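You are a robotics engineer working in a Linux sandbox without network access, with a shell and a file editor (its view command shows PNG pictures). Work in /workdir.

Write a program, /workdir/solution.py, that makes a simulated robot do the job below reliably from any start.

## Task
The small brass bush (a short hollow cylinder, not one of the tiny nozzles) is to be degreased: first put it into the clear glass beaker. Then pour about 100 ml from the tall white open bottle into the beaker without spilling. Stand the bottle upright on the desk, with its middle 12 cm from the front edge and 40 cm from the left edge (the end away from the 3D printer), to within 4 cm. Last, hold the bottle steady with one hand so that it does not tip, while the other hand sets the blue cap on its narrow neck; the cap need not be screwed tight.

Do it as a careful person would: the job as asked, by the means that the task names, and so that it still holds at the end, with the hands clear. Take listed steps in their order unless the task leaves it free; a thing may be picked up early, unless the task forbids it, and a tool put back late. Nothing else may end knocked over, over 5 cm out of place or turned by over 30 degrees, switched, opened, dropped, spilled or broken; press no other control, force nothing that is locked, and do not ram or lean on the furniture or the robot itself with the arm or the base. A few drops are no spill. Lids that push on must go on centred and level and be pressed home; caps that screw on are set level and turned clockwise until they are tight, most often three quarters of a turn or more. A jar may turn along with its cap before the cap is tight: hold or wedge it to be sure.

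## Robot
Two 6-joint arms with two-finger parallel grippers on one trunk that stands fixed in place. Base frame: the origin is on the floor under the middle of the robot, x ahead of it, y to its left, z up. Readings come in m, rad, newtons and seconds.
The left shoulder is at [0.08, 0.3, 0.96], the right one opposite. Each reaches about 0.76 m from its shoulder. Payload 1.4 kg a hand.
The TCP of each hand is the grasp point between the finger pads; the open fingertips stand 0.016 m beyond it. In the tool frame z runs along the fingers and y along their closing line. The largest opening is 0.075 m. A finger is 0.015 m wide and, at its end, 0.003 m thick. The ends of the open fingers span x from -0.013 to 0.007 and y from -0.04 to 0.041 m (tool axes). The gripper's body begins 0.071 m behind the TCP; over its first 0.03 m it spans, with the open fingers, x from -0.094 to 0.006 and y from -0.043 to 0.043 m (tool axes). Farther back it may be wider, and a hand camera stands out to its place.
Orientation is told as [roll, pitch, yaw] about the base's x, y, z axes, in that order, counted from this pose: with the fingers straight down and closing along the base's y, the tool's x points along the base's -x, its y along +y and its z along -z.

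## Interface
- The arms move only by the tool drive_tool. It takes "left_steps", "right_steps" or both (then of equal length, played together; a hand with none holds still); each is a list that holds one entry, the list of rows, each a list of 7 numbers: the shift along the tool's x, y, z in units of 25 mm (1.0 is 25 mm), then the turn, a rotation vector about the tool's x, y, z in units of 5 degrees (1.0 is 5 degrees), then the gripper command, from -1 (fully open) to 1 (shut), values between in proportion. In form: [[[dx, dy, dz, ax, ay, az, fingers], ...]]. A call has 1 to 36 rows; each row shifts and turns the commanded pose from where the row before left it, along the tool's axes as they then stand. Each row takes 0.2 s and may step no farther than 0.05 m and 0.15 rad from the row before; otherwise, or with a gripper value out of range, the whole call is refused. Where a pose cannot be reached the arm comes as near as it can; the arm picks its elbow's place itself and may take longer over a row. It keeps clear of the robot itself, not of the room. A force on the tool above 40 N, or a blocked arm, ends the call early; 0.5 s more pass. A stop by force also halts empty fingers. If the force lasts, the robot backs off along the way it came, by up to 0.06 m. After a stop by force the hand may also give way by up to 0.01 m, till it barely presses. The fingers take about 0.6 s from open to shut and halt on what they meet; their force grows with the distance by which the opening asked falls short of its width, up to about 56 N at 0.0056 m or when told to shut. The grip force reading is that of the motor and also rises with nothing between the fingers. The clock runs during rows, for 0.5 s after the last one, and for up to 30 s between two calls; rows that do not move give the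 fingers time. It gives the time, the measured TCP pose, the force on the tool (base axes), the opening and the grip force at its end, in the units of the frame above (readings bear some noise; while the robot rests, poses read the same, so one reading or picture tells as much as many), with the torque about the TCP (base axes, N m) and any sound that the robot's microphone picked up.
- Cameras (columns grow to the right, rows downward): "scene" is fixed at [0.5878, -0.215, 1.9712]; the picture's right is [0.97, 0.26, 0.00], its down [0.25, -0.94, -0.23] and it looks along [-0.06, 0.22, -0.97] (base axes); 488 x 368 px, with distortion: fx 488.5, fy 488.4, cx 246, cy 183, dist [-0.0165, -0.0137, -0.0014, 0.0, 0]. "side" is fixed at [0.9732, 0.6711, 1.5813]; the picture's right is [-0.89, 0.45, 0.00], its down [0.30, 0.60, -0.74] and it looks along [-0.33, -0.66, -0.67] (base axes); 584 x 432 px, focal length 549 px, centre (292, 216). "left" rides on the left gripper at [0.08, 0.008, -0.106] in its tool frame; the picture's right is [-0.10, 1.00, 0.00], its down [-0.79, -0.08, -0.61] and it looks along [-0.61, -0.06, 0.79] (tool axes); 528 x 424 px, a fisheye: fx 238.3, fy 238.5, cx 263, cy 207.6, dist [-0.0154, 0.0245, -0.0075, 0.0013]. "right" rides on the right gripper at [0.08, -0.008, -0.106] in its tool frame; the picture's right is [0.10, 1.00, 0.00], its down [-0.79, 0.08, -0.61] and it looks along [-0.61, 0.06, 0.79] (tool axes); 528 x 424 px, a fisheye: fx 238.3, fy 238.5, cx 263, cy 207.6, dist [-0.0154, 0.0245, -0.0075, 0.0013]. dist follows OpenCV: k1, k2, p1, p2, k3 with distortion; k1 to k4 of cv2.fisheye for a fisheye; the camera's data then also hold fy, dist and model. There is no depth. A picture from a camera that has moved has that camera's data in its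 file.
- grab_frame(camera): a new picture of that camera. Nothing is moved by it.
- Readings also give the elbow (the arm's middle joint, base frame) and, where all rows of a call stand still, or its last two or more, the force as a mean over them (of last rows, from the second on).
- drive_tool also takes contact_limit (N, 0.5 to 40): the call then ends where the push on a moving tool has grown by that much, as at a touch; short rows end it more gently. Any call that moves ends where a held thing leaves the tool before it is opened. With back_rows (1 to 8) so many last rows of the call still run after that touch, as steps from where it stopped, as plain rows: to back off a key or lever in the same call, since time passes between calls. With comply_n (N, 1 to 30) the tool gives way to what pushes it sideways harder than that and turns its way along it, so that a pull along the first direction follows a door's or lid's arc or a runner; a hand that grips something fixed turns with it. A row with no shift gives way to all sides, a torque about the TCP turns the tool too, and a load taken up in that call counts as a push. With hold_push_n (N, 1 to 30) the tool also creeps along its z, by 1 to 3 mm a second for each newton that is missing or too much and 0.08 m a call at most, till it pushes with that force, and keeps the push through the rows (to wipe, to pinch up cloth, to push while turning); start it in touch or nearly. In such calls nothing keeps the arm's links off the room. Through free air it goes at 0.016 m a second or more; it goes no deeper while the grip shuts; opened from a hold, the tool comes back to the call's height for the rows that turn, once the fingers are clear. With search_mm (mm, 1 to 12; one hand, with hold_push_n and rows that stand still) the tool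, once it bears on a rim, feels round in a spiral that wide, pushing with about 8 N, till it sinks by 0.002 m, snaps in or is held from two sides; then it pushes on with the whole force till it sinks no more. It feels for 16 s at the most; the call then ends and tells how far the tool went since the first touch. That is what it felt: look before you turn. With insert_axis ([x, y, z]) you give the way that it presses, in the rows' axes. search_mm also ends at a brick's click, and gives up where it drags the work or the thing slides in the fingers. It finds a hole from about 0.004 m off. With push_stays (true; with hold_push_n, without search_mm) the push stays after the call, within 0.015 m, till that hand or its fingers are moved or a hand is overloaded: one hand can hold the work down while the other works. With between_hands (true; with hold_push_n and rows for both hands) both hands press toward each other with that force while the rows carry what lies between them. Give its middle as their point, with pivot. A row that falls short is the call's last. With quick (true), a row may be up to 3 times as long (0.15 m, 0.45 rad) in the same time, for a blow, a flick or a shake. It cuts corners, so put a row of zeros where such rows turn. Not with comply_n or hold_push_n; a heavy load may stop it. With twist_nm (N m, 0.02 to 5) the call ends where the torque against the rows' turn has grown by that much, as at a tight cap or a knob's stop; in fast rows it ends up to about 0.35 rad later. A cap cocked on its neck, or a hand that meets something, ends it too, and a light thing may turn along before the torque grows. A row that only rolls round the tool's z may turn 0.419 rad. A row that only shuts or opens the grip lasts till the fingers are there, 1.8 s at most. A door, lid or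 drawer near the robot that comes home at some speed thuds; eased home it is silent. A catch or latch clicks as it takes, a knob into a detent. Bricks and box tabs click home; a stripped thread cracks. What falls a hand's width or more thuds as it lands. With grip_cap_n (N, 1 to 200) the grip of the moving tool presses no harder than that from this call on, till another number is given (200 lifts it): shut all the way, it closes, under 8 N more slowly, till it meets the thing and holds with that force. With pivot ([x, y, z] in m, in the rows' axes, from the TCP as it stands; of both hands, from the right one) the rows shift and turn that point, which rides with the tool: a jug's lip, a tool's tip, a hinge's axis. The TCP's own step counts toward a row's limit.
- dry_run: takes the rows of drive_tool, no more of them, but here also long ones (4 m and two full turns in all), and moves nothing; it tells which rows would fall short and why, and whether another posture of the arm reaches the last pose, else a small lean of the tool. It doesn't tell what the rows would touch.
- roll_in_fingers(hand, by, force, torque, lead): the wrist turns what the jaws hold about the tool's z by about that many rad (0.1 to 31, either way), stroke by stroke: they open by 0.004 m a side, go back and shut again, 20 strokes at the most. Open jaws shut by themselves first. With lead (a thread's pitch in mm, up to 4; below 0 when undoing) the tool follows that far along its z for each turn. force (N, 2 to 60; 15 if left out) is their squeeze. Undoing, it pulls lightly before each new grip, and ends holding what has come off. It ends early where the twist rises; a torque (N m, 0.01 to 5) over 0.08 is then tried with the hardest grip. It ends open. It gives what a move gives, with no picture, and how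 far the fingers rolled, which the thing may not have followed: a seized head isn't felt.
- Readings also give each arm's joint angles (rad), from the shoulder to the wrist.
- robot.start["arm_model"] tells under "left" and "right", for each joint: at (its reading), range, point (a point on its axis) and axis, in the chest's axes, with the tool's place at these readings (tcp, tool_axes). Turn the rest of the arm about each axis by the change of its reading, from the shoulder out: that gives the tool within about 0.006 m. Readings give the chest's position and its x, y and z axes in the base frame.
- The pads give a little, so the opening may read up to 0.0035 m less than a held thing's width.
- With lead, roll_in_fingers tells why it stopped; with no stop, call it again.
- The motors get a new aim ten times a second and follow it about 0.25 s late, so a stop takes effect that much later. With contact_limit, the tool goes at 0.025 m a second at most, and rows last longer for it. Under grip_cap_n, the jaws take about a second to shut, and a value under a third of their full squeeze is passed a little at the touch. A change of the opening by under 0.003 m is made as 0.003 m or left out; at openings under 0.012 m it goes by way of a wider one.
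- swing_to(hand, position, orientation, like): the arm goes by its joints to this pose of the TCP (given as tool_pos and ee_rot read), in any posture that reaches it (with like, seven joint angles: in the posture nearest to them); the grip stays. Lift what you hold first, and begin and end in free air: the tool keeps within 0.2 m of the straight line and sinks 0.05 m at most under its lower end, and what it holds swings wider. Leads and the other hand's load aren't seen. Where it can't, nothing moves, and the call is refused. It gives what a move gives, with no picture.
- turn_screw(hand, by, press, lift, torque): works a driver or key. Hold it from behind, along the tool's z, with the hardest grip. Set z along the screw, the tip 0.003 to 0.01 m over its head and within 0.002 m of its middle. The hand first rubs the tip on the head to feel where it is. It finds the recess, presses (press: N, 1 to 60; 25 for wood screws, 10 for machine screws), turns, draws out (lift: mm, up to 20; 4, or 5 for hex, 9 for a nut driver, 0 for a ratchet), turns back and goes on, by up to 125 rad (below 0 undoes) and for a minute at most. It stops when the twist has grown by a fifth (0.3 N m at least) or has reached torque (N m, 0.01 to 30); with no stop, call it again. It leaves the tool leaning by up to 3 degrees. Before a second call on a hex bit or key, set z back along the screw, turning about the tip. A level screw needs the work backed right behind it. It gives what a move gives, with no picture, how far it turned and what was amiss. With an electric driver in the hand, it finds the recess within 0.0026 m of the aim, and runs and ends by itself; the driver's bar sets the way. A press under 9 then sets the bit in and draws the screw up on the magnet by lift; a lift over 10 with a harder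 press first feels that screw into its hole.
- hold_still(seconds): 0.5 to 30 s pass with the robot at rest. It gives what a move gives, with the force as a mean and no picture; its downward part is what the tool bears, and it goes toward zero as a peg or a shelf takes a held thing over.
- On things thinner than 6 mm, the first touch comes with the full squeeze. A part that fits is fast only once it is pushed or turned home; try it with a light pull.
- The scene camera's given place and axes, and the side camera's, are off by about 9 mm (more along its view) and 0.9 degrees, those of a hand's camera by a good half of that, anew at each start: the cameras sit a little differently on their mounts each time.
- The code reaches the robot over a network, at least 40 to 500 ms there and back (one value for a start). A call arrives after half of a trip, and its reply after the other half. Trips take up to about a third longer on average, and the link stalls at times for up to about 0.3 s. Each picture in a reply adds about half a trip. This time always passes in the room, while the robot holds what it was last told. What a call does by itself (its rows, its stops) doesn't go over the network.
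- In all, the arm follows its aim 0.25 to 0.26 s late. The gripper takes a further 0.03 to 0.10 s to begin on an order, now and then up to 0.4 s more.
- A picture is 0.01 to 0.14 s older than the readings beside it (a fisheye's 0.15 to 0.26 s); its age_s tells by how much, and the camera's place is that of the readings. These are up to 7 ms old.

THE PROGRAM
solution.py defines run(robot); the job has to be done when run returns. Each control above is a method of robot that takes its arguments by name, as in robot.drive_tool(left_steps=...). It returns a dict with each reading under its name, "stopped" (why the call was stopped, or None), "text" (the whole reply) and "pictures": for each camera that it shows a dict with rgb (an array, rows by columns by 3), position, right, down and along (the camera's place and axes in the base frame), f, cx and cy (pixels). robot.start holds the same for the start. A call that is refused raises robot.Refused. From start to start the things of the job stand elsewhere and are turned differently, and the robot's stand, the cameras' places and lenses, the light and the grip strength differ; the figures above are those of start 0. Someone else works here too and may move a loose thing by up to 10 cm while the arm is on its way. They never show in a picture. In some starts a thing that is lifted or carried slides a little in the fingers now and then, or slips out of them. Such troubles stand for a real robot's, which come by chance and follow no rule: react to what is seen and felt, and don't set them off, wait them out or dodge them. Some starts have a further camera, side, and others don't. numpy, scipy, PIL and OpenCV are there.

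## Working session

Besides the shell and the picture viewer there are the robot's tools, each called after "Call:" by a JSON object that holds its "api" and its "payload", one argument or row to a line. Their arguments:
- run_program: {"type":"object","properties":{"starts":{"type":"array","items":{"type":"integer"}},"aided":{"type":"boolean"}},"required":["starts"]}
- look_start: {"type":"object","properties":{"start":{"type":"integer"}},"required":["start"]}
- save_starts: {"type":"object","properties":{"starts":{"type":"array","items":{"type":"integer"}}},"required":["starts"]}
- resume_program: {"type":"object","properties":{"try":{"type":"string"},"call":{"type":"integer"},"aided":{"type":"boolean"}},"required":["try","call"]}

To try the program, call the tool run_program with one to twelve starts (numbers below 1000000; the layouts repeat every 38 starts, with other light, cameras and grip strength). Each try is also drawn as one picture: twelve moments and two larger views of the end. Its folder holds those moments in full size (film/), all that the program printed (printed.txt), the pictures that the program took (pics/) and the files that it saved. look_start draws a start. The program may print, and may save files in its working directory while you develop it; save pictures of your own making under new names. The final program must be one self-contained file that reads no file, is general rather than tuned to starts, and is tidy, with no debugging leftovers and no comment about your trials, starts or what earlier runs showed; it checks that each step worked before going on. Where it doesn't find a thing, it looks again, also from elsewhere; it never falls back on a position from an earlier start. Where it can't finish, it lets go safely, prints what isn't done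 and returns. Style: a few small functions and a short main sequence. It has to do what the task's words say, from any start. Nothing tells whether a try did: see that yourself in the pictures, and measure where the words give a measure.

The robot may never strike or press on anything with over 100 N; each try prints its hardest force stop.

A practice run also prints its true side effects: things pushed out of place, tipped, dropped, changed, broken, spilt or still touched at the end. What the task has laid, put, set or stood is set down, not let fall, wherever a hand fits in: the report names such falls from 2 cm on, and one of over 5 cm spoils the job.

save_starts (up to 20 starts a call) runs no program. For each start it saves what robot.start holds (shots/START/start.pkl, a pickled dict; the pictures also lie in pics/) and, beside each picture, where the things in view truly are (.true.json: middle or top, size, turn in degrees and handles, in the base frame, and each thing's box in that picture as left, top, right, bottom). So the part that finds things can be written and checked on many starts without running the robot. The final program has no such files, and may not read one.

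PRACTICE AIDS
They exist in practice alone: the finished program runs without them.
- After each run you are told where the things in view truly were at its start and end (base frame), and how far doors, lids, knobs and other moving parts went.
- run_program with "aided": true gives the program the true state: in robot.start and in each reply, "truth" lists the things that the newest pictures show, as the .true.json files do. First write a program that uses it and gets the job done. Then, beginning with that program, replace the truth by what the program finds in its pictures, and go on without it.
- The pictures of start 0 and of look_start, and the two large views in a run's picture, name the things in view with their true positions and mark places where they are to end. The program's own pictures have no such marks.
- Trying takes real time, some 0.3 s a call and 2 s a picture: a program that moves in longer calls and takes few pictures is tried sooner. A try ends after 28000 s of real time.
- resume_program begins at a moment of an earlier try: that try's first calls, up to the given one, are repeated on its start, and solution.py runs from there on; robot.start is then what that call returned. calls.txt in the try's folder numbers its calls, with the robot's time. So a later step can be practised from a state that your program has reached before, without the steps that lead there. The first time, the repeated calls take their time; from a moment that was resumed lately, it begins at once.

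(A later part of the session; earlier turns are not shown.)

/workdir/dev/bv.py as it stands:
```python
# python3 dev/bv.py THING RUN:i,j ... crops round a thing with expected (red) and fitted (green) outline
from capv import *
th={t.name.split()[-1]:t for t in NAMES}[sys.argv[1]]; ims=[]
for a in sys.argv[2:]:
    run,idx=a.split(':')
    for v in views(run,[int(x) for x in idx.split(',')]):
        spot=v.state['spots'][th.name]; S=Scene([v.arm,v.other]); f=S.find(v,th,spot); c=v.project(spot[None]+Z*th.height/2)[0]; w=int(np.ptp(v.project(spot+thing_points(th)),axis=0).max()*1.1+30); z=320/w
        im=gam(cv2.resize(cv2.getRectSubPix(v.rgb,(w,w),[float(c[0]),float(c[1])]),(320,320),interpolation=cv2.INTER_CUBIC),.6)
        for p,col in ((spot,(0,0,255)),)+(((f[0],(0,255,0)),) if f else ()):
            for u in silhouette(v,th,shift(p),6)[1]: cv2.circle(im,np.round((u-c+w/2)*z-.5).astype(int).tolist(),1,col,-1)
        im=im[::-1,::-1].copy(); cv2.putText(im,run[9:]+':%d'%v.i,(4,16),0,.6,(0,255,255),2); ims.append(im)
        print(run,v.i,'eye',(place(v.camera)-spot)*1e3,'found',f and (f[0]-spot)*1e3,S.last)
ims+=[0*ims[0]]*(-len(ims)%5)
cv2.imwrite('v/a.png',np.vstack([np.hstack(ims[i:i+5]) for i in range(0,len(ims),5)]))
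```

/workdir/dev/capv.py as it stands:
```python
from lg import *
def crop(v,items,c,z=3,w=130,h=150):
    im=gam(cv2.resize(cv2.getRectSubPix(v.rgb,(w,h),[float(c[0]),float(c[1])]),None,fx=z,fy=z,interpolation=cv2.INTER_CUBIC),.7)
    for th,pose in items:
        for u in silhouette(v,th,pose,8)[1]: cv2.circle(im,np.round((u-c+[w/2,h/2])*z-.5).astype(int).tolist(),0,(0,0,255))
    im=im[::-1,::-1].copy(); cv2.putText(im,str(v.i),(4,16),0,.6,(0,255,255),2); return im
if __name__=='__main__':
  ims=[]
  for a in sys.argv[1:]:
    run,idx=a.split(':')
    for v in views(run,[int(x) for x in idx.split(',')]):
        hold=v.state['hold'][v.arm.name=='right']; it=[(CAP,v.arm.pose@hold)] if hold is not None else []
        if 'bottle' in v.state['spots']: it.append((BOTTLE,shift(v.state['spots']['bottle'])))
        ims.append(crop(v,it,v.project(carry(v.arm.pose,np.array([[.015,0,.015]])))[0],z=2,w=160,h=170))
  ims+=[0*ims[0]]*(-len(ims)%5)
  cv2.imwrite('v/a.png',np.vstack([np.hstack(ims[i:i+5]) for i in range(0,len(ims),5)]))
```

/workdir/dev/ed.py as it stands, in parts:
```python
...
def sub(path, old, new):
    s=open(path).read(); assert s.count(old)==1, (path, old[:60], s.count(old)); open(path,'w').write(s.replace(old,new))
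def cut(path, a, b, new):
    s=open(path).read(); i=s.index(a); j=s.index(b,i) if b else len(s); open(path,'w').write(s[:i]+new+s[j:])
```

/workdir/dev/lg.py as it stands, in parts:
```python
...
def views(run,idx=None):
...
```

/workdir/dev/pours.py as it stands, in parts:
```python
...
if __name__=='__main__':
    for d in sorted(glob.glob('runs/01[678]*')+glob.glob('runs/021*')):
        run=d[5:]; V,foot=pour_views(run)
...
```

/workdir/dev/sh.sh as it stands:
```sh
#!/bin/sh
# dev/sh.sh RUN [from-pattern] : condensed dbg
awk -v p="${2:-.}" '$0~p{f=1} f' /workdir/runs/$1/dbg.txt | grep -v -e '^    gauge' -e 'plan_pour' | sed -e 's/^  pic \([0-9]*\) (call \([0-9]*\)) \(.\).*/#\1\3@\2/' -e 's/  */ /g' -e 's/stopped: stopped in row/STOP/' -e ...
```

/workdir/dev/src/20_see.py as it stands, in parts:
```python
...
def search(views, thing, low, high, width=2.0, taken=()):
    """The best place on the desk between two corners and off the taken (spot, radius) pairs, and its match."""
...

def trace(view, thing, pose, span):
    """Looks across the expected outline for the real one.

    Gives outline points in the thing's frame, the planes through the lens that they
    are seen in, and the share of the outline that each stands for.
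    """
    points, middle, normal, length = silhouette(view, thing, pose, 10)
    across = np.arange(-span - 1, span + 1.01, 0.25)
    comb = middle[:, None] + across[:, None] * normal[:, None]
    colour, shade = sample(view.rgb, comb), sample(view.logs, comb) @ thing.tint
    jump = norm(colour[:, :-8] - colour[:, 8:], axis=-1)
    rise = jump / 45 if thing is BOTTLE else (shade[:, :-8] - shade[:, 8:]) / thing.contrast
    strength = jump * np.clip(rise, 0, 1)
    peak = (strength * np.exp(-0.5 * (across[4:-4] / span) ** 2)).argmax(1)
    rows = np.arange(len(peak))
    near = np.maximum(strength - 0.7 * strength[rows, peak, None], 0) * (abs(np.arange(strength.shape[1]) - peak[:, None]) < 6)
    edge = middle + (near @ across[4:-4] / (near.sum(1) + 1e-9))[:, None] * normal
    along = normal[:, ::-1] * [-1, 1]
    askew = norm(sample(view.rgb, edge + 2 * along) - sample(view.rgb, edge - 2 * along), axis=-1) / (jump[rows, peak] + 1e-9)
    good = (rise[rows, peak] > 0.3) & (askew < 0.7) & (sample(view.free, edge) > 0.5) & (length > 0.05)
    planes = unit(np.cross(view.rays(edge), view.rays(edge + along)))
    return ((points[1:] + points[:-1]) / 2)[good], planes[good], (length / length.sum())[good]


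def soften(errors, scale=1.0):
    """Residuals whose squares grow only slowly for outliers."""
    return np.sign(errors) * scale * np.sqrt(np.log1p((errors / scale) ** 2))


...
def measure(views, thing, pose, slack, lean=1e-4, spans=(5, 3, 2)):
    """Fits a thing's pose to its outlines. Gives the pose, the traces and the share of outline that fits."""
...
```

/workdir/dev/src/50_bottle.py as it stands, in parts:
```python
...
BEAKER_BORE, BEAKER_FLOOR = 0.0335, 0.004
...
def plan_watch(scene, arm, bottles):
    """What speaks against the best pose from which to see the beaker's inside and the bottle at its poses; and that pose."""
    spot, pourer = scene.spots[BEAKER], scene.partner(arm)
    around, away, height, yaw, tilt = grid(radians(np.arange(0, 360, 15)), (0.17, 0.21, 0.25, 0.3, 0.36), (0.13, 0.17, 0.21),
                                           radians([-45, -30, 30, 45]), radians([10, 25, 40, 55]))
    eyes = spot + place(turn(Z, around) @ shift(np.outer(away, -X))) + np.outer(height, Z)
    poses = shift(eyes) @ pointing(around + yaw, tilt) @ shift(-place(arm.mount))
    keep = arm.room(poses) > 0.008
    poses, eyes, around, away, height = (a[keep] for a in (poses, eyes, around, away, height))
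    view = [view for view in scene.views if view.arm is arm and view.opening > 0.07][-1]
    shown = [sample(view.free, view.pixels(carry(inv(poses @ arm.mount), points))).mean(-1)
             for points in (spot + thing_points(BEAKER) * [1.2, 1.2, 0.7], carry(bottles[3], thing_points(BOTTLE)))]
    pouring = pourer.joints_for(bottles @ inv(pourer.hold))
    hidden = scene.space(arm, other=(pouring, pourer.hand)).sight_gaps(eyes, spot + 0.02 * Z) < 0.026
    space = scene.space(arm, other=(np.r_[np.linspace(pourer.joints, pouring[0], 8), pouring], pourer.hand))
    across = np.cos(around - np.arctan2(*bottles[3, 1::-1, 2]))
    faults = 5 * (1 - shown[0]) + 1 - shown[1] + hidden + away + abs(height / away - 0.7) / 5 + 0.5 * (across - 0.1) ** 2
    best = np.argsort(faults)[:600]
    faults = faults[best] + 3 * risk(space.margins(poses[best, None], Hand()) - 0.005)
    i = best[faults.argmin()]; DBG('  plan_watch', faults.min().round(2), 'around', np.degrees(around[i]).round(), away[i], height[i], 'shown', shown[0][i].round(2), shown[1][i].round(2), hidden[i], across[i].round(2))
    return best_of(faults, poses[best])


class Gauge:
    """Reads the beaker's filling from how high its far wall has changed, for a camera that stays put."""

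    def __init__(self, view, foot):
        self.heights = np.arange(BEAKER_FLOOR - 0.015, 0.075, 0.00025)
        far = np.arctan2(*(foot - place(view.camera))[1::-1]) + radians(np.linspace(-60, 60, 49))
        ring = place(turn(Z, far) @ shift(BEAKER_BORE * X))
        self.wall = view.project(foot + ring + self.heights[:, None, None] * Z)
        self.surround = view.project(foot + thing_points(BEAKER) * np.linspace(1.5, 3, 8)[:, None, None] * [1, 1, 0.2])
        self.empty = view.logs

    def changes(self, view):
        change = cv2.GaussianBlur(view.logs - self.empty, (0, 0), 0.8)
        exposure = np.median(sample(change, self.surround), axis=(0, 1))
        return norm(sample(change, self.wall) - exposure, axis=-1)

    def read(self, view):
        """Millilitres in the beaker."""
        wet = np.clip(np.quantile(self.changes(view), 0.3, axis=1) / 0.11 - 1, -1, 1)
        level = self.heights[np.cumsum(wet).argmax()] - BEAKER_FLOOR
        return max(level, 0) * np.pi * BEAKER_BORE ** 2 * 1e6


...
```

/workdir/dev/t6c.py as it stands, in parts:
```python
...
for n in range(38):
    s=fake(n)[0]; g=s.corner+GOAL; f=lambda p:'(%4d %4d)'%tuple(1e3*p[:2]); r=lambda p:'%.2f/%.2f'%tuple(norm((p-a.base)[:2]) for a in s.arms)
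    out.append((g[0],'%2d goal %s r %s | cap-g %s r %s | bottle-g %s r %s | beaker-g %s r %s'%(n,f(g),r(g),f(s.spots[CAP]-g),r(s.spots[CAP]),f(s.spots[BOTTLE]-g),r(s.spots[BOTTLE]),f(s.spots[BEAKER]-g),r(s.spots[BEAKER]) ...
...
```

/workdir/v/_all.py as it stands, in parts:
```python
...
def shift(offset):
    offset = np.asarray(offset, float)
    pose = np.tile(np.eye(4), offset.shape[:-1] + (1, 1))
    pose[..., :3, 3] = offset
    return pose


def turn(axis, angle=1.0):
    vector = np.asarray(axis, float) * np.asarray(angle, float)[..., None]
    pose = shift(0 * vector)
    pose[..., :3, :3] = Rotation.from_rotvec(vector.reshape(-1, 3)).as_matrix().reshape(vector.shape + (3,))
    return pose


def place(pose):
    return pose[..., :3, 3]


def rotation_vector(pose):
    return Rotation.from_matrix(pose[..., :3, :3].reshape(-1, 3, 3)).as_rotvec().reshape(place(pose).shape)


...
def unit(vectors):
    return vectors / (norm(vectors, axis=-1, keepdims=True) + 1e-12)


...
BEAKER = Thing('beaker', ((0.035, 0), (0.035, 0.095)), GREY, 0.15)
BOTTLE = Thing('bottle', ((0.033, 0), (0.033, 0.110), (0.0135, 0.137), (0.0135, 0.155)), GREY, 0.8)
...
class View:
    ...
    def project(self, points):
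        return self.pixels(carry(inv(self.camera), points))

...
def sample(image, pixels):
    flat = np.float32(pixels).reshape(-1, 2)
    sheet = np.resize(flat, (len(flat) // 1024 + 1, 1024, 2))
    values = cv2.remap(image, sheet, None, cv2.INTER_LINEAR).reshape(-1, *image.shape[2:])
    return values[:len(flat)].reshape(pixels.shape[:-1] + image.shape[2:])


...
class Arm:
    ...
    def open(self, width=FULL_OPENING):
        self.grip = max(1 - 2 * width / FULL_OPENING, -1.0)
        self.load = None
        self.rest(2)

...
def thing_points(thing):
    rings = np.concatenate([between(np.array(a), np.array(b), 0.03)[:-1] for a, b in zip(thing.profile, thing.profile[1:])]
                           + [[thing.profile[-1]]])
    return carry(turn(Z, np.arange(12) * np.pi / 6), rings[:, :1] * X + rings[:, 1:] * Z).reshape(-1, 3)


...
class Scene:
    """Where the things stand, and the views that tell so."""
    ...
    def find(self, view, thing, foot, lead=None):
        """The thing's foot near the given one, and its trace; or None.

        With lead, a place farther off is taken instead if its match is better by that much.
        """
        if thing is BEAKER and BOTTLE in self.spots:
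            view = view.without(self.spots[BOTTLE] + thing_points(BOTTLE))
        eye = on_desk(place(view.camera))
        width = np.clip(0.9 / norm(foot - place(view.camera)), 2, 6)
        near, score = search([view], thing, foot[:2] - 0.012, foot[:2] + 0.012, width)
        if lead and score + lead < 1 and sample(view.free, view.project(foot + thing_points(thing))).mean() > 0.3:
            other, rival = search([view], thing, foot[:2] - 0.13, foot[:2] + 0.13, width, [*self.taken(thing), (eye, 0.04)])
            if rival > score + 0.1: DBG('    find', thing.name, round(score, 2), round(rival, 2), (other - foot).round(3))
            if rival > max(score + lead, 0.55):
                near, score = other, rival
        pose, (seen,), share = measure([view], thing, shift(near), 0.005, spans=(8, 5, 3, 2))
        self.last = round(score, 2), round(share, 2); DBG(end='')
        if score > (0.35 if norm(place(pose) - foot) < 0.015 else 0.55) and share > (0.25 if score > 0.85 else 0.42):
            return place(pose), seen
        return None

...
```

```bash
cd /workdir && python3 - <<'E'
import sys; sys.path.insert(0,'dev')
from ed import *
sub(S,"share > (0.25 if score > 0.85 else 0.42):","share > np.interp(score, (0.8, 0.9), (0.42, 0.05)):")
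sub(B,"(0.17, 0.21, 0.25, 0.3, 0.36), (0.13, 0.17, 0.21),","(0.17, 0.21, 0.25, 0.3, 0.36), (0.17, 0.21),")
cut(B,"class Gauge:","    def read(self, view):",'''class Gauge:
    """Reads the beaker's filling from how high its far wall has changed, for a camera that stays put."""

    def __init__(self, view, foot):
        self.heights = np.arange(BEAKER_FLOOR - 0.015, 0.075, 0.00025)
        far = np.arctan2(*(foot - place(view.camera))[1::-1]) + radians(np.linspace(-60, 60, 49))
        self.wall = foot + place(turn(Z, far) @ shift(BEAKER_BORE * X)) + self.heights[:, None, None] * Z
        self.surround = foot + thing_points(BEAKER) * np.linspace(1.5, 3, 8)[:, None, None] * [1, 1, 0.2]
        self.empty = self.shades(view)

    def shades(self, view):
        logs = cv2.GaussianBlur(view.logs, (0, 0), 0.7)
        return [sample(logs, view.project(points)) for points in (self.wall, self.surround)]

    def changes(self, view):
        wall, surround = (now - before for now, before in zip(self.shades(view), self.empty))
        return norm(wall - np.median(surround, axis=(0, 1)), axis=-1)

''')
E
sed -n '/^class Gauge/,/^def check_hold/p' dev/src/50_bottle.py; cat dev/ed.py; sh dev/sh.sh 021_start126 | cut -c1-220 | tail -75 | head -50
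```

```text
class Gauge:
    """Reads the beaker's filling from how high its far wall has changed, for a camera that stays put."""

    def __init__(self, view, foot):
        self.heights = np.arange(BEAKER_FLOOR - 0.015, 0.075, 0.00025)
        far = np.arctan2(*(foot - place(view.camera))[1::-1]) + radians(np.linspace(-60, 60, 49))
        self.wall = foot + place(turn(Z, far) @ shift(BEAKER_BORE * X)) + self.heights[:, None, None] * Z
        self.surround = foot + thing_points(BEAKER) * np.linspace(1.5, 3, 8)[:, None, None] * [1, 1, 0.2]
        self.empty = self.shades(view)

    def shades(self, view):
        logs = cv2.GaussianBlur(view.logs, (0, 0), 0.7)
        return [sample(logs, view.project(points)) for points in (self.wall, self.surround)]

    def changes(self, view):
        wall, surround = (now - before for now, before in zip(self.shades(view), self.empty))
        return norm(wall - np.median(surround, axis=(0, 1)), axis=-1)

    def read(self, view):
        """Millilitres in the beaker."""
        wet = np.clip(np.quantile(self.changes(view), 0.3, axis=1) / 0.11 - 1, -1, 1)
        level = self.heights[np.cumsum(wet).argmax()] - BEAKER_FLOOR
        return max(level, 0) * np.pi * BEAKER_BORE ** 2 * 1e6


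def check_hold(arm):
G,V,A,P,S,T,B,C,M=['/workdir/dev/src/'+f for f in ('10_geom.py','20_see.py','25_arm.py','28_plan.py','30_scene.py','40_steps.py','50_bottle.py','60_cap.py','70_main.py')]
def sub(path, old, new):
    s=open(path).read(); assert s.count(old)==1, (path, old[:60], s.count(old)); open(path,'w').write(s.replace(old,new))
def cut(path, a, b, new):
    s=open(path).read(); i=s.index(a); j=s.index(b,i) if b else len(s); open(path,'w').write(s[:i]+new+s[j:])
#35l@154  pour 87.5 true 86.5 ml 0.0 rate 0.0 t 213.8 [-2.9 0.3 -5.4]
#36l@156  pour 90.0 true 89.1 ml 19.4 rate 16.2 t 215.0 [-1.6 2.9 -0.4]
#37l@158  pour 91.5 true 90.5 ml 44.1 rate 22.4 t 216.1 [-1.2 1.3 -0.3]
#38l@160  pour 92.3 true 91.1 ml 60.8 rate 16.7 t 217.1 [-0.2 2.1 1.3]
#39l@162  pour 92.9 true 92.3 ml 69.6 rate 8.8 t 218.1 [-1.9 2.1 0.1]
#40l@164  pour 93.7 true 93.7 ml 87.3 rate 16.0 t 219.2 [-0.9 0.7 0.2]
#41l@167  poured 97.83685286487945
 aside -0.11 0.5 0.32 0.12 [0 3 151 -65 6 -5]
 plan_steady 0.34 (array([79, 85]), np.float64(0.104))
 plan_cap 0.03 left tilt 48.0
#42l@178  watch cap 1.0 0.96 [2.5 -2.7 -1.6]
#43l@181  glance cap 1.0 1.0 [1.8 -1.7 -1] elbow 102.0
 at [-1 0.3 -1.1]
#44l@187  glance cap 0.99 0.89 [2.4 -0.8 -0.7] elbow 103.0
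 at [-0.1 0 -1.3]
 land [0.4 0.2 -1.7] elbow 103.0
 land [0.1 -0.8 -1.9]
 landed [0.1 -0.8 -1.9]
 grasped 0.0323
 aside -0.11 0.5 0.32 0.12 [0 3 152 -65 6 -5]
 corner [0.398 0.351 0.75] [0.394 0.346 0.75]
 true bottle est-true [0.4 -1 2.2] tilt 6
#45r@199  hold [2.2 -0.5 3] [0.1 -5.3 -0.1] 0.4
 above [-1.2 -0.9 3.6]
 land [0.1 2 -2.4] elbow 118.0
 land [1.1 0.6 -5.8]
 land [1.2 1.1 -6]
 down [1.2 1.1 -1]
 opened [1.3 1.1 -0.6]
 plan_steady 0.4 (array([79, 85]), np.float64(0.104))
 plan_steady 0.4 (array([79, 85]), np.float64(0.104))
#46r@222  find beaker 0.52 0.7 [0.036 0.108 0]
 watch bottle 0.49 0.51 [-0.4 -2.2 -4.1]
#47r@226  glance bottle 0.44 0.54 [-0.6 -3.1 -2.3] elbow 121.0
 at [-0 1 -0.5]
#48r@231  glance bottle 0.45 0.28 None elbow 119.0
SETBACK the bottle is not reached
 plan_steady 0.4 (array([79, 85]), np.float64(0.104))
 plan_steady 0.4 (array([79, 85]), np.float64(0.104))
#49r@240  find beaker 0.45 0.65 [0.04 0.127 0]
 watch bottle 0.44 0.47 [-2 -3 -3.4]
#50r@242  glance bottle 0.46 0.41 None elbow 121.0
SETBACK the bottle is not reached
 plan_steady 0.4 (array([79, 85]), np.float64(0.104))
 plan_steady 0.4 (array([79, 85]), np.float64(0.104))
#51r@251  find beaker 0.46 0.66 [0.038 0.116 0]
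 watch bottle 0.48 0.43 [-1.1 -4.4 -3.2]
#52r@253  glance bottle 0.47 0.45 [-0.9 -4.9 -3.2] elbow 121.0
 at [-0.6 0.1 -0.2]
#53r@258  glance bottle 0.48 0.58 [0 2.9 3.5] elbow 119.0
```

```bash
cd /workdir && python3 dev/bv.py bottle 021_start126:46,47,48,49,50,51,52,53,54,55 | cut -c1-150; sed -n '/^def views/,/^def /p' dev/capv.py
```

```text
021_start126 46 eye [-28.6 -202.9  57.1] found [ -0.4  -2.2  -4.1] (np.float64(0.49), np.float64(0.51))
021_start126 47 eye [-26.6 -204.1  56.2] found [ -0.6  -3.1  -2.3] (np.float64(0.44), np.float64(0.54))
021_start126 48 eye [-20.4 -170.0  33.1] found None (np.float64(0.45), np.float64(0.28))
021_start126 49 eye [-26.6 -203.5  58.1] found [ -2.0  -3.0  -3.4] (np.float64(0.44), np.float64(0.47))
021_start126 50 eye [-26.0 -205.0  58.2] found None (np.float64(0.46), np.float64(0.41))
021_start126 51 eye [-27.2 -204.1  58.8] found [ -1.1  -4.4  -3.2] (np.float64(0.48), np.float64(0.43))
021_start126 52 eye [-26.9 -204.4  58.8] found [ -0.9  -4.9  -3.2] (np.float64(0.47), np.float64(0.45))
021_start126 53 eye [-20.0 -171.7  31.8] found None (np.float64(0.45), np.float64(0.26))
021_start126 54 eye [  0.2 141.9 202.8] found [ -2.9   2.0   2.0] (np.float64(0.92), np.float64(0.66))
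021_start126 55 eye [  0.2 141.9 202.7] found [ -2.9   1.9   1.9] (np.float64(0.92), np.float64(0.66))
```

View /workdir/v/a.png

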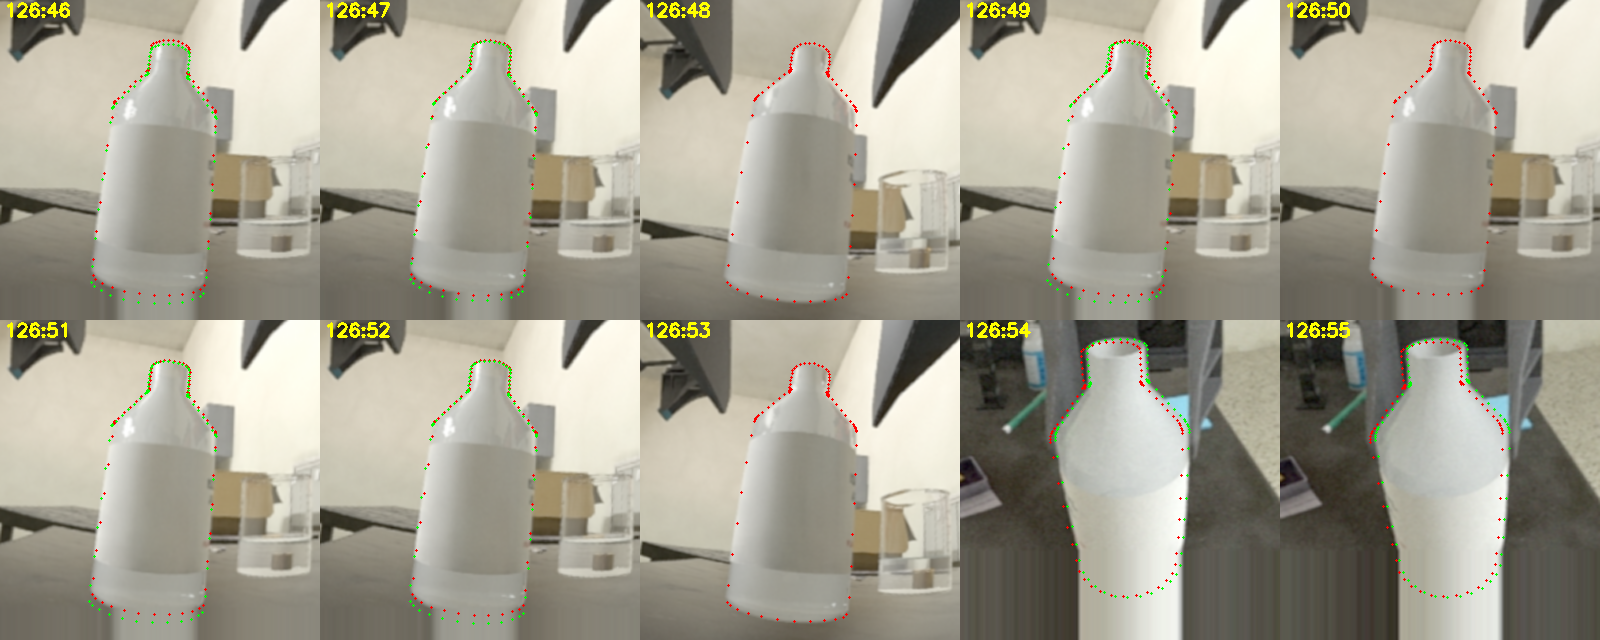

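```bash
cd /workdir && cat dev/capv.py | head -30; for r in 122 131 135 119; do echo == $r; sh dev/sh.sh 021_start$r | grep -B4 -A1 "beaker is not" | cut -c1-200; done
```

```text
from lg import *
def crop(v,items,c,z=3,w=130,h=150):
    im=gam(cv2.resize(cv2.getRectSubPix(v.rgb,(w,h),[float(c[0]),float(c[1])]),None,fx=z,fy=z,interpolation=cv2.INTER_CUBIC),.7)
    for th,pose in items:
        for u in silhouette(v,th,pose,8)[1]: cv2.circle(im,np.round((u-c+[w/2,h/2])*z-.5).astype(int).tolist(),0,(0,0,255))
    im=im[::-1,::-1].copy(); cv2.putText(im,str(v.i),(4,16),0,.6,(0,255,255),2); return im
if __name__=='__main__':
  ims=[]
  for a in sys.argv[1:]:
    run,idx=a.split(':')
    for v in views(run,[int(x) for x in idx.split(',')]):
        hold=v.state['hold'][v.arm.name=='right']; it=[(CAP,v.arm.pose@hold)] if hold is not None else []
        if 'bottle' in v.state['spots']: it.append((BOTTLE,shift(v.state['spots']['bottle'])))
        ims.append(crop(v,it,v.project(carry(v.arm.pose,np.array([[.015,0,.015]])))[0],z=2,w=160,h=170))
  ims+=[0*ims[0]]*(-len(ims)%5)
  cv2.imwrite('v/a.png',np.vstack([np.hstack(ims[i:i+5]) for i in range(0,len(ims),5)]))
== 122
 landed [1.5 0.4 -3.5]
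 grasped 0.0154
 plan_drop -0.25 [0 20] 0.0 depth 0.013
#15r@71  watch beaker 0.84 0.42 None
SETBACK the beaker is not where it was
#16l@77 #17l@80 #18l@83  seek beaker left 0.8819816754405844 [0.4755 -0.042 0.75]
== 131
#23l@141  hold [-0.6 0.5 -0.1] [0 -2.3 -0.1] 0.36
 plan_watch 0.66 around 30.0 0.36 0.21 shown 1.0 1.0 False -0.57
#24r@144  find beaker 0.27 0.52 [-0.093 -0.027 0]
 watch beaker 0.27 0.3 None
SETBACK the beaker is not where it was
 aside -0.16 0.5 0.38 0.04 [9 20 144 -59 -2 -0]
== 135
 plan_watch 0.57 around 0.0 0.36 0.21 shown 1.0 1.0 False -0.42
#20l@127  find beaker 0.66 0.77 [-0.024 -0.013 0]
 watch beaker 0.66 0.71 [-19.7 -11.4 1]
 MOVED beaker [-0.02 -0.011 0.001]
SETBACK the beaker is not where it was
 aside -0.14 0.44 0.38 0.08 [-15 0 158 -54 -9 -5]
== 119
#27r@170  hold [0.4 -0.4 -1.7] [-0.1 0.8 0.5] 0.45
 plan_watch 0.6 around 0.0 0.36 0.13 shown 1.0 1.0 False -0.36
#28l@174  find beaker 0.37 0.58 [0.1 -0.13 0]
 watch beaker 0.58 0.37 None
SETBACK the beaker is not where it was
 aside -0.16 0.5 0.38 0.04 [-10 23 147 -68 -1 -0]
```

```bash
cd /workdir && for r in 131 135 119; do echo == $r; sh dev/sh.sh 021_start$r | grep -n "beaker\|TRUE MOVE\|SETBACK" | cut -c1-170; done; python3 dev/bv.py beaker 021_start122:15 021_start131:24 021_start135:20 021_start119:28 | cut -c1-150
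```

```text
== 131
1:#0l@5 #1l@8 #2l@11 #3l@15 #4l@18 #5r@22 #6r@25 #7r@28 #8r@32 #9r@35 bottle 0.76 cap 0.97 brass bush 0.89 beaker 0.85 [0.298 0.4 0.75] [3, 3]
15:SETBACK the brass bush does not stay in the fingers
19: TRUE MOVE brass bush [-30 2 0] [0.738 0.223 0.758] 0
23:SETBACK the brass bush is not where it was
37:#17l@98  watch beaker 0.98 0.57 [0.8 -3.1 -1.2]
38:#18l@103  glance beaker 0.95 0.59 [1.1 0.5 -2.3] elbow 59.0
44: find beaker 0.19 0.6 [-0.072 -0.136 0]
54:#24r@144  find beaker 0.27 0.52 [-0.093 -0.027 0]
55: watch beaker 0.27 0.3 None
56:SETBACK the beaker is not where it was
58:#25r@152 #26r@155 #27r@158  seek beaker right 0.9756865060146375 [0.5565 0.1705 0.75]
62:#29r@167  watch beaker 0.61 0.69 [-4.7 1.1 3.4]
65:#31r@177  beaker 0.6 0.72 [-3 -0.7 3.1]
== 135
1:#0l@5 #1l@8 #2l@11 #3l@15 #4l@18 #5r@22 #6r@25 #7r@28 #8r@32 #9r@35 bottle 0.93 cap 0.97 brass bush 0.95 beaker 0.93 [0.352 0.247 0.75] [3, 3]
6: find beaker 0.49 0.72 [0.035 0.115 0]
16:#13r@73  watch beaker 0.86 0.49 [3.7 5.2 -1.3]
17:#14r@75  glance beaker 0.89 0.65 [-1.3 -0.9 2.3] elbow 51.0
23: MOVED beaker [0.019 0.012 0.002]
33:#20l@127  find beaker 0.66 0.77 [-0.024 -0.013 0]
34: watch beaker 0.66 0.71 [-19.7 -11.4 1]
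35: MOVED beaker [-0.02 -0.011 0.001]
36:SETBACK the beaker is not where it was
41:#22l@135  watch beaker 0.86 0.75 [-3.7 -1.3 -0.1]
44:#24l@144  beaker 0.87 0.78 [0.4 -0.2 -1.1]
176:SETBACK the cap does not sink over the neck
== 119
1:#0l@5 #1l@8 #2l@11 #3l@15 #4l@18 #5r@22 #6r@25 #7r@28 #8r@32 #9r@35 bottle 0.92 cap 0.99 brass bush 0.81 beaker 0.89 [0.398 0.298 0.75] [3, 3]
15:#13r@70  watch beaker 0.81 0.67 [0.1 3.4 0.1]
16:#14r@74  glance beaker 0.84 0.61 [-0.5 0.7 1.9] elbow 58.0
29: MOVED beaker [0.017 0.012 -0.001]
39:#20l@118  watch beaker 0.86 0.76 [-10.2 -7.9 -0.7]
41:SETBACK the bottle does not stay in the fingers
61:#28l@174  find beaker 0.37 0.58 [0.1 -0.13 0]
62: watch beaker 0.58 0.37 None
63:SETBACK the beaker is not where it was
65:#29l@184 #30l@187 #31l@191  seek beaker left 0.9577875252538827 [0.5945 0.0245 0.75]
69:#33l@203  watch beaker 0.43 0.61 [-5 0.4 -2.1]
72:#35l@217  find beaker 0.42 0.56 [-0.08 0.007 0]
73: beaker 0.42 0.58 [-2.2 -0.2 -1.6]
92:TROUBLE the beaker does not hold the wanted amount
021_start122 15 eye [-92.3 -67.0 218.4] found [  2.3   2.6  -3.2] (np.float64(0.84), np.float64(0.42))
021_start131 24 eye [-315.6 -177.5 206.7] found None (np.float64(0.27), np.float64(0.3))
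021_start135 20 eye [-356.9   3.6 207.7] found [-19.7 -11.4   1.0] (np.float64(0.66), np.float64(0.71))
021_start119 28 eye [-359.1   0.1 132.0] found [ -2.8   5.5  -1.3] (np.float64(0.37), np.float64(0.58))
```

View /workdir/v/a.png

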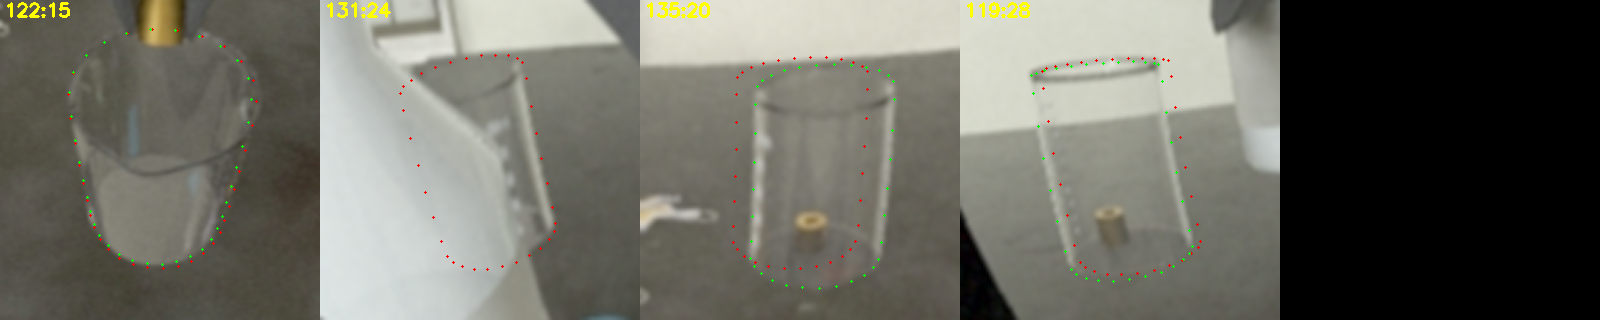

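```bash
cd /workdir && for r in 135 119; do grep -B3 "MOVED beaker" runs/021_start$r/dbg.txt | head -4| cut -c1-120; done; python3 dev/bv.py beaker 021_start135:16,17 021_start119:16,17 021_start131:20 | cut -c1-150
```

```text
  plan_bottle right 75 0.18
  pic 16 (call 98) right
    watch bottle 0.55 0.76 [1.2 2.5 1.7]
  MOVED beaker [0.019 0.012 0.002]
  plan_bottle left 55 0.65
  pic 16 (call 95) right
    watch bottle 0.6 0.8 [3 2.4 -0.2]
  MOVED beaker [0.017 0.012 -0.001]
021_start135 16 eye [-264.8 -199.2  53.9] found [ 19.1  12.1   2.2] (np.float64(0.84), np.float64(0.47))
021_start135 17 eye [-282.2 -210.4  54.5] found [  2.2   1.9  -0.9] (np.float64(0.77), np.float64(0.45))
021_start119 16 eye [-235.2 -214.2  54.4] found [ 17.0  11.8  -1.4] (np.float64(0.62), np.float64(0.58))
021_start119 17 eye [-243.7 -222.0  55.4] found [  8.6   2.3  -1.3] (np.float64(0.74), np.float64(0.6))
021_start131 20 eye [-249.1 123.5  57.6] found None (np.float64(0.19), np.float64(0.22))
```

View /workdir/v/a.png

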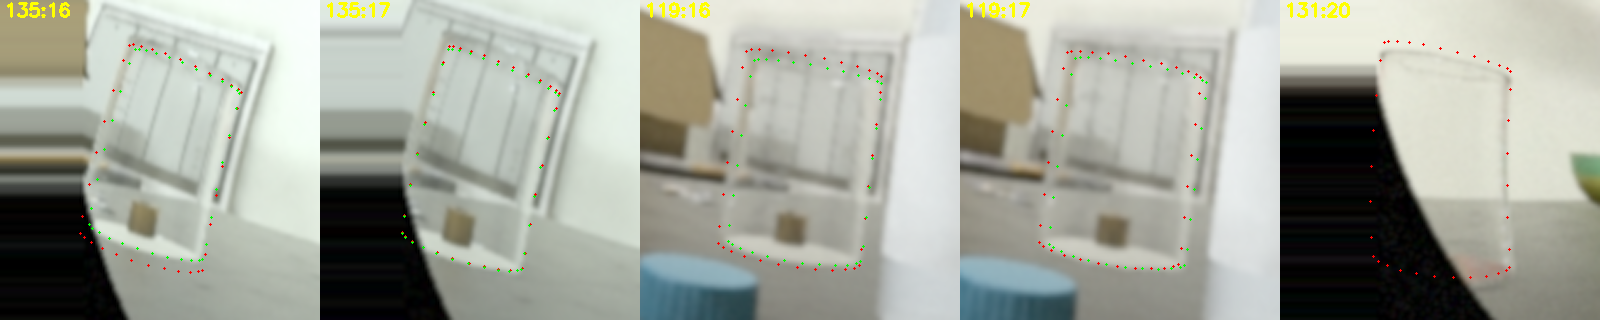

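```bash
cd /workdir && cat dev/lg.py | head -40; cat > dev/t32.py <<'E'
# score/share of the bottle in low views at the true and at displaced places
from capv import *
rng=np.random.default_rng(0); good=[];bad=[]
for d in sorted(glob.glob('runs/021*')):
    run=d[5:]; txt=open(d+'/dbg.txt').read().split('\n'); idx=[int(txt[i-1].split()[1]) for i,l in enumerate(txt) if ('glance bottle' in l) and txt[i-1].strip().startswith('pic')]
    g=[];b=[]
    for v in views(run,idx):
        if 'bottle' not in v.state['spots']: continue
        spot=v.state['spots']['bottle']; S=Scene([v.arm,v.other]); S.find(v,BOTTLE,spot); g.append(S.last)
        for k in range(4):
            a=rng.uniform(0,6.3); f=spot+rng.uniform(.03,.1)*np.array([np.cos(a),np.sin(a),0]); S.find(v,BOTTLE,f); b.append(S.last)
    print(run,' '.join('%.2f/%.2f'%x for x in g),'| bad',' '.join('%.2f/%.2f'%x for x in sorted(b)[-4:]))
E
python3 dev/t32.py
```

```text
# python3 dev/lg.py RUN calls a b  |  pics i,j,k [zoom]
from off import *
def load(run):
    log=pickle.load(open(f'runs/{run}/log.pkl','rb')); R=type('R',(),{'start':log[0][2]}); arms={h:Arm(R,h) for h in('left','right')}
    return log,arms
def views(run,idx=None):
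    log,arms=load(run); out=[]; last=log[0][2]; i=0
    for n,k,r in log:
        if n=='grab_frame':
            h=k['camera']
            if h in arms and (idx is None or i in idx):
                import copy; a=copy.copy(arms[h]); st=r['state']; a.errors=st['errors'][h=='right']; a.note(last)
                v=View(a,r['pictures'][h],last[h+'_grip_width']); v.state=st; v.i=i; v.last=last
                o=copy.copy(arms['left' if h=='right' else 'right']); o.errors=st['errors'][h!='right']; o.note(last); v.other=o; out.append(v)
            i+=1
        elif 'left_tool_pos' in r: last=r
    return out
if __name__=='__main__':
    run=sys.argv[1]
    if sys.argv[2]=='calls':
        log,arms=load(run); E=None
        for i,(n,k,r) in enumerate(log):
            if 'state' in r: E=r['state']['errors']
            if int(sys.argv[3])<=i<=int(sys.argv[4]) and n=='drive_tool':
                h='left' if 'left_steps' in k else 'right'; a=arms[h]; a.note(r); a.errors=E[h=='right']; rows=np.array(k[h+'_steps'][0])
                print(i,h[0],'t%.1f'%r['time'],'n%d'%len(rows),'d',rows[:,:3].sum(0)*25,'p',place(a.pose)*1e3,'q',np.degrees(a.joints).round().astype(int),'f',np.array(r[h+'_ft_force']).round().astype(int),'w%.1f'%(a.opening*1e3),'STOP' if r['stopped'] else '')
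    else:
        idx=[int(x) for x in sys.argv[3].split(',')]; z=float(sys.argv[4]) if len(sys.argv)>4 else 1; ims=[]
        for v in views(run,idx):
            by={t.name:t for t in NAMES}; it=[(by[n],shift(p)) for n,p in v.state['spots'].items()]
            im=cv2.resize(draw(v,it,mask=False),None,fx=z/2,fy=z/2,interpolation=cv2.INTER_AREA); cv2.putText(im,str(v.i),(4,16),0,.6,(0,255,255),2); ims.append(im)
        c=min(len(ims),int(1600//ims[0].shape[1])); ims+=[0*ims[0]]*(-len(ims)%c)
        cv2.imwrite('v/a.png',np.vstack([np.hstack(ims[i:i+c]) for i in range(0,len(ims),c)]))
021_start118 0.44/0.68 0.62/0.71 0.46/0.51 0.52/0.65 | bad 0.37/0.67 0.41/0.71 0.45/0.26 0.63/0.71
021_start119 0.56/0.75 0.49/0.68 0.52/0.74 0.54/0.70 | bad 0.31/0.11 0.33/0.41 0.36/0.10 0.41/0.24
021_start122 0.57/0.71 0.70/0.63 0.59/0.58 0.41/0.53 | bad 0.32/0.29 0.33/0.17 0.34/0.36 0.43/0.13
021_start126 0.60/0.67 0.81/0.72 0.44/0.54 0.45/0.28 0.46/0.41 0.47/0.45 0.45/0.26 | bad 0.34/0.06 0.36/0.31 0.43/0.50 0.53/0.42
021_start129  | bad 
021_start131 0.64/0.65 0.63/0.71 0.67/0.58 0.65/0.68 | bad 0.32/0.22 0.36/0.23 0.37/0.37 0.40/0.67
021_start132 0.55/0.67 0.50/0.56 0.59/0.72 0.51/0.49 0.58/0.60 0.53/0.66 | bad 0.33/0.25 0.33/0.32 0.33/0.32 0.37/0.18
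021_start133 0.53/0.71 0.61/0.75 0.55/0.63 0.55/0.67 | bad 0.33/0.21 0.35/0.11 0.45/0.24 0.45/0.25
021_start134 0.58/0.81 0.48/0.84 0.51/0.57 0.54/0.76 | bad 0.29/0.20 0.29/0.31 0.31/0.21 0.32/0.23
021_start135 0.56/0.71 0.66/0.81 0.52/0.69 0.53/0.74 0.54/0.73 0.54/0.69 | bad 0.35/0.86 0.38/0.09 0.38/0.22 0.42/0.24
021_start136  | bad 
021_start137 0.79/0.45 0.68/0.53 0.62/0.56 0.60/0.53 | bad 0.32/0.08 0.35/0.21 0.36/0.27 0.40/0.10
```

```bash
cd /workdir && cat > dev/t32.py <<'E'
# score/share of the bottle in low views at the true and at displaced places
from capv import *
import off,inspect
src=open('dev/src/20_see.py').read(); src=src[src.index('def trace'):src.index('def soften')]
rng=np.random.default_rng(0); W=[]
for d in sorted(glob.glob('runs/021*')+glob.glob('runs/018*')):
    run=d[5:]
    if not os.path.exists(d+'/dbg.txt'): continue
    txt=open(d+'/dbg.txt').read().split('\n'); idx=[int(txt[i-1].split()[1]) for i,l in enumerate(txt) if ('glance bottle' in l) and txt[i-1].strip().startswith('pic')]
    for v in views(run,idx):
        if 'bottle' in v.state['spots']:
            spot=v.state['spots']['bottle']; fs=[spot]+[spot+rng.uniform(.035,.1)*np.array([np.cos(a),np.sin(a),0]) for a in rng.uniform(0,6.3,5)]
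            W.append((run,v,[(f,)+search([v],BOTTLE,f[:2]-.012,f[:2]+.012,np.clip(.9/norm(f-place(v.camera)),2,6)) for f in fs]))
for k in (45,30,20,14):
    exec(src.replace('jump / 45','jump / %d'%k),off.__dict__); g=[];b=[]
    for run,v,fs in W:
        for i,(f,near,score) in enumerate(fs):
            pose,_,share=measure([v],BOTTLE,shift(near),.005,spans=(8,5,3,2)); d=place(pose)-f; s=unit(f-place(v.camera)); d-=.7*(d@s)*s
            (b if i else g).append((score,share,norm(d),norm(place(pose)-fs[0][0])))
    g=np.array(g);b=np.array(b); b=b[(b[:,0]>.35)&(b[:,2]<.012)]
    print(k,'true shares',np.sort(g[:,1])[:8]*100,'median',np.median(g[:,1]).round(2),'err',np.percentile(g[:,2],[50,90,100])*1e3,'| false',len(b),np.sort(b[:,1])[-8:]*100, b[np.argsort(b[:,1])[-8:],3]*1e3)
print(len(W),np.sort(g[:,0])[:8]*100)
E
python3 dev/t32.py
```

```text
45 true shares [ 26.1  27.9  41.2  45.2  45.3  47.7  48.9  50.6] median 0.67 err [  1.4   3.8  12.8] | false 19 [ 25.9  28.8  33.1  33.5  34.5  34.8  39.4  44.6] [ 63.5  68.2  61.9  78.0  67.8  69.7  78.0  54.4]
30 true shares [ 28.9  34.3  45.8  47.6  47.9  50.7  50.7  53.4] median 0.67 err [  1.5   3.8  15.2] | false 20 [ 31.4  34.2  34.5  36.0  37.5  38.6  43.5  56.7] [ 67.3  62.1  67.8  69.8  86.7  78.1  38.2  52.5]
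20 true shares [ 31.6  34.3  45.6  47.5  47.9  48.6  52.0  52.7] median 0.68 err [  1.5   3.8  15.5] | false 20 [ 33.0  33.8  39.1  39.1  39.5  40.2  49.3  49.8] [ 65.5  63.8  67.9  78.1  67.3  77.8  37.3  54.1]
14 true shares [ 39.0  43.5  46.9  48.5  48.9  51.4  51.8  54.0] median 0.69 err [  1.5   3.8  15.1] | false 21 [ 36.8  37.5  38.4  39.8  40.3  46.2  46.8  49.0] [ 65.7  56.7  75.2  78.1  67.7  67.5  54.6  37.2]
79 [ 40.6  43.6  44.4  44.7  44.8  45.5  46.3  46.7]
```

```bash
cd /workdir && cat > dev/t33.py <<'E'
exec(open('dev/t32.py').read().split('for k in (45')[0])
for k,spans,fromfoot in ((45,(3,2),1),(25,(3,2),1),(25,(4,2),0),(25,(5,3,2),0)):
    exec(src.replace('jump / 45','jump / %d'%k),off.__dict__); g=[];b=[]
    for run,v,fs in W:
        for i,(f,near,score) in enumerate(fs):
            pose,_,share=measure([v],BOTTLE,shift(f if fromfoot else near),.005,spans=spans); d=place(pose)-f; s=unit(f-place(v.camera)); d-=.7*(d@s)*s
            (b if i else g).append((score,share,norm(d),norm(place(pose)-fs[0][0])))
    g=np.array(g);b=np.array(b); b=b[(b[:,0]>.35)&(b[:,2]<.012)]
    print(k,spans,fromfoot,'true shares',np.sort(g[:,1])[:8]*100,'median',np.median(g[:,1]).round(2),'err',np.percentile(g[:,2],[50,90,100])*1e3,'| false',len(b),np.sort(b[:,1])[-6:]*100)
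E
python3 dev/t33.py
```

```text
45 (3, 2) 1 true shares [ 15.4  22.4  44.7  45.6  50.2  50.3  50.8  51.0] median 0.67 err [  1.6   3.0   7.2] | false 49 [ 24.5  27.9  28.1  28.6  30.8  36.4]
25 (3, 2) 1 true shares [ 11.4  22.4  45.3  47.3  50.8  50.9  51.4  52.0] median 0.68 err [  1.5   2.9   4.4] | false 49 [ 37.9  39.4  40.7  44.9  45.3  48.0]
25 (4, 2) 0 true shares [ 34.1  38.6  45.1  48.3  49.4  49.8  51.4  54.0] median 0.67 err [  1.5   4.2  14.6] | false 26 [ 41.2  41.8  44.6  47.7  56.4  56.5]
25 (5, 3, 2) 0 true shares [ 31.9  37.2  45.1  46.0  47.7  50.4  51.8  53.2] median 0.67 err [  1.4   4.3  14.9] | false 21 [ 39.2  39.8  40.4  44.6  48.2  56.9]
```

```bash
cd /workdir && cat > dev/t33.py <<'E'
exec(open('dev/t32.py').read().split('for k in (45')[0])
for k,spans,lean in ((45,(8,5,3,2),.01),(45,(8,5,3,2),.03),(25,(8,5,3,2),.02)):
    exec(src.replace('jump / 45','jump / %d'%k),off.__dict__); g=[];b=[]
    for run,v,fs in W:
        for i,(f,near,score) in enumerate(fs):
            pose,(tr,),share=measure([v],BOTTLE,shift(near),.005,lean,spans=spans); d=place(pose)-f; s=unit(f-place(v.camera)); d-=.7*(d@s)*s
            if not i and share<.45: print('   ',run,v.i,round(share,2),tr[2].sum().round(2),np.degrees(rotation_vector(pose)))
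            (b if i else g).append((score,share,norm(d),norm(place(pose)-fs[0][0])))
    g=np.array(g);b=np.array(b); b=b[(b[:,0]>.35)&(b[:,2]<.012)]
    print(k,spans,lean,'true shares',np.sort(g[:,1])[:8]*100,'median',np.median(g[:,1]).round(2),'err',np.percentile(g[:,2],[50,90,100])*1e3,'| false',len(b),np.sort(b[:,1])[-6:]*100)
E
python3 dev/t33.py
```

```text
    021_start126 48 0.27 0.39 [ -0.0  -0.2   0.0]
    021_start126 53 0.32 0.44 [ -0.1  -0.4   0.0]
45 (8, 5, 3, 2) 0.01 true shares [ 27.5  32.1  45.3  48.2  48.4  49.1  49.6  52.4] median 0.69 err [  1.3   3.8  15.2] | false 18 [ 29.6  33.6  33.7  34.5  37.5  39.6]
    021_start126 48 0.23 0.46 [ -2.6  -6.2   0.0]
    021_start126 53 0.21 0.36 [ -0.3  -1.6   0.0]
45 (8, 5, 3, 2) 0.03 true shares [ 21.3  22.9  45.8  48.4  49.3  51.6  53.7  54.8] median 0.72 err [  1.3   3.6  16.5] | false 20 [ 30.4  32.2  34.4  39.4  39.6  39.7]
    021_start126 48 0.34 0.59 [  0.0  -2.3   0.0]
    021_start126 53 0.38 0.53 [  0.3  -1.2   0.0]
25 (8, 5, 3, 2) 0.02 true shares [ 34.1  38.2  48.2  48.7  48.8  50.0  55.0  55.7] median 0.74 err [  1.2   3.5  16.2] | false 21 [ 35.7  35.9  39.5  40.4  46.1  56.7]
```

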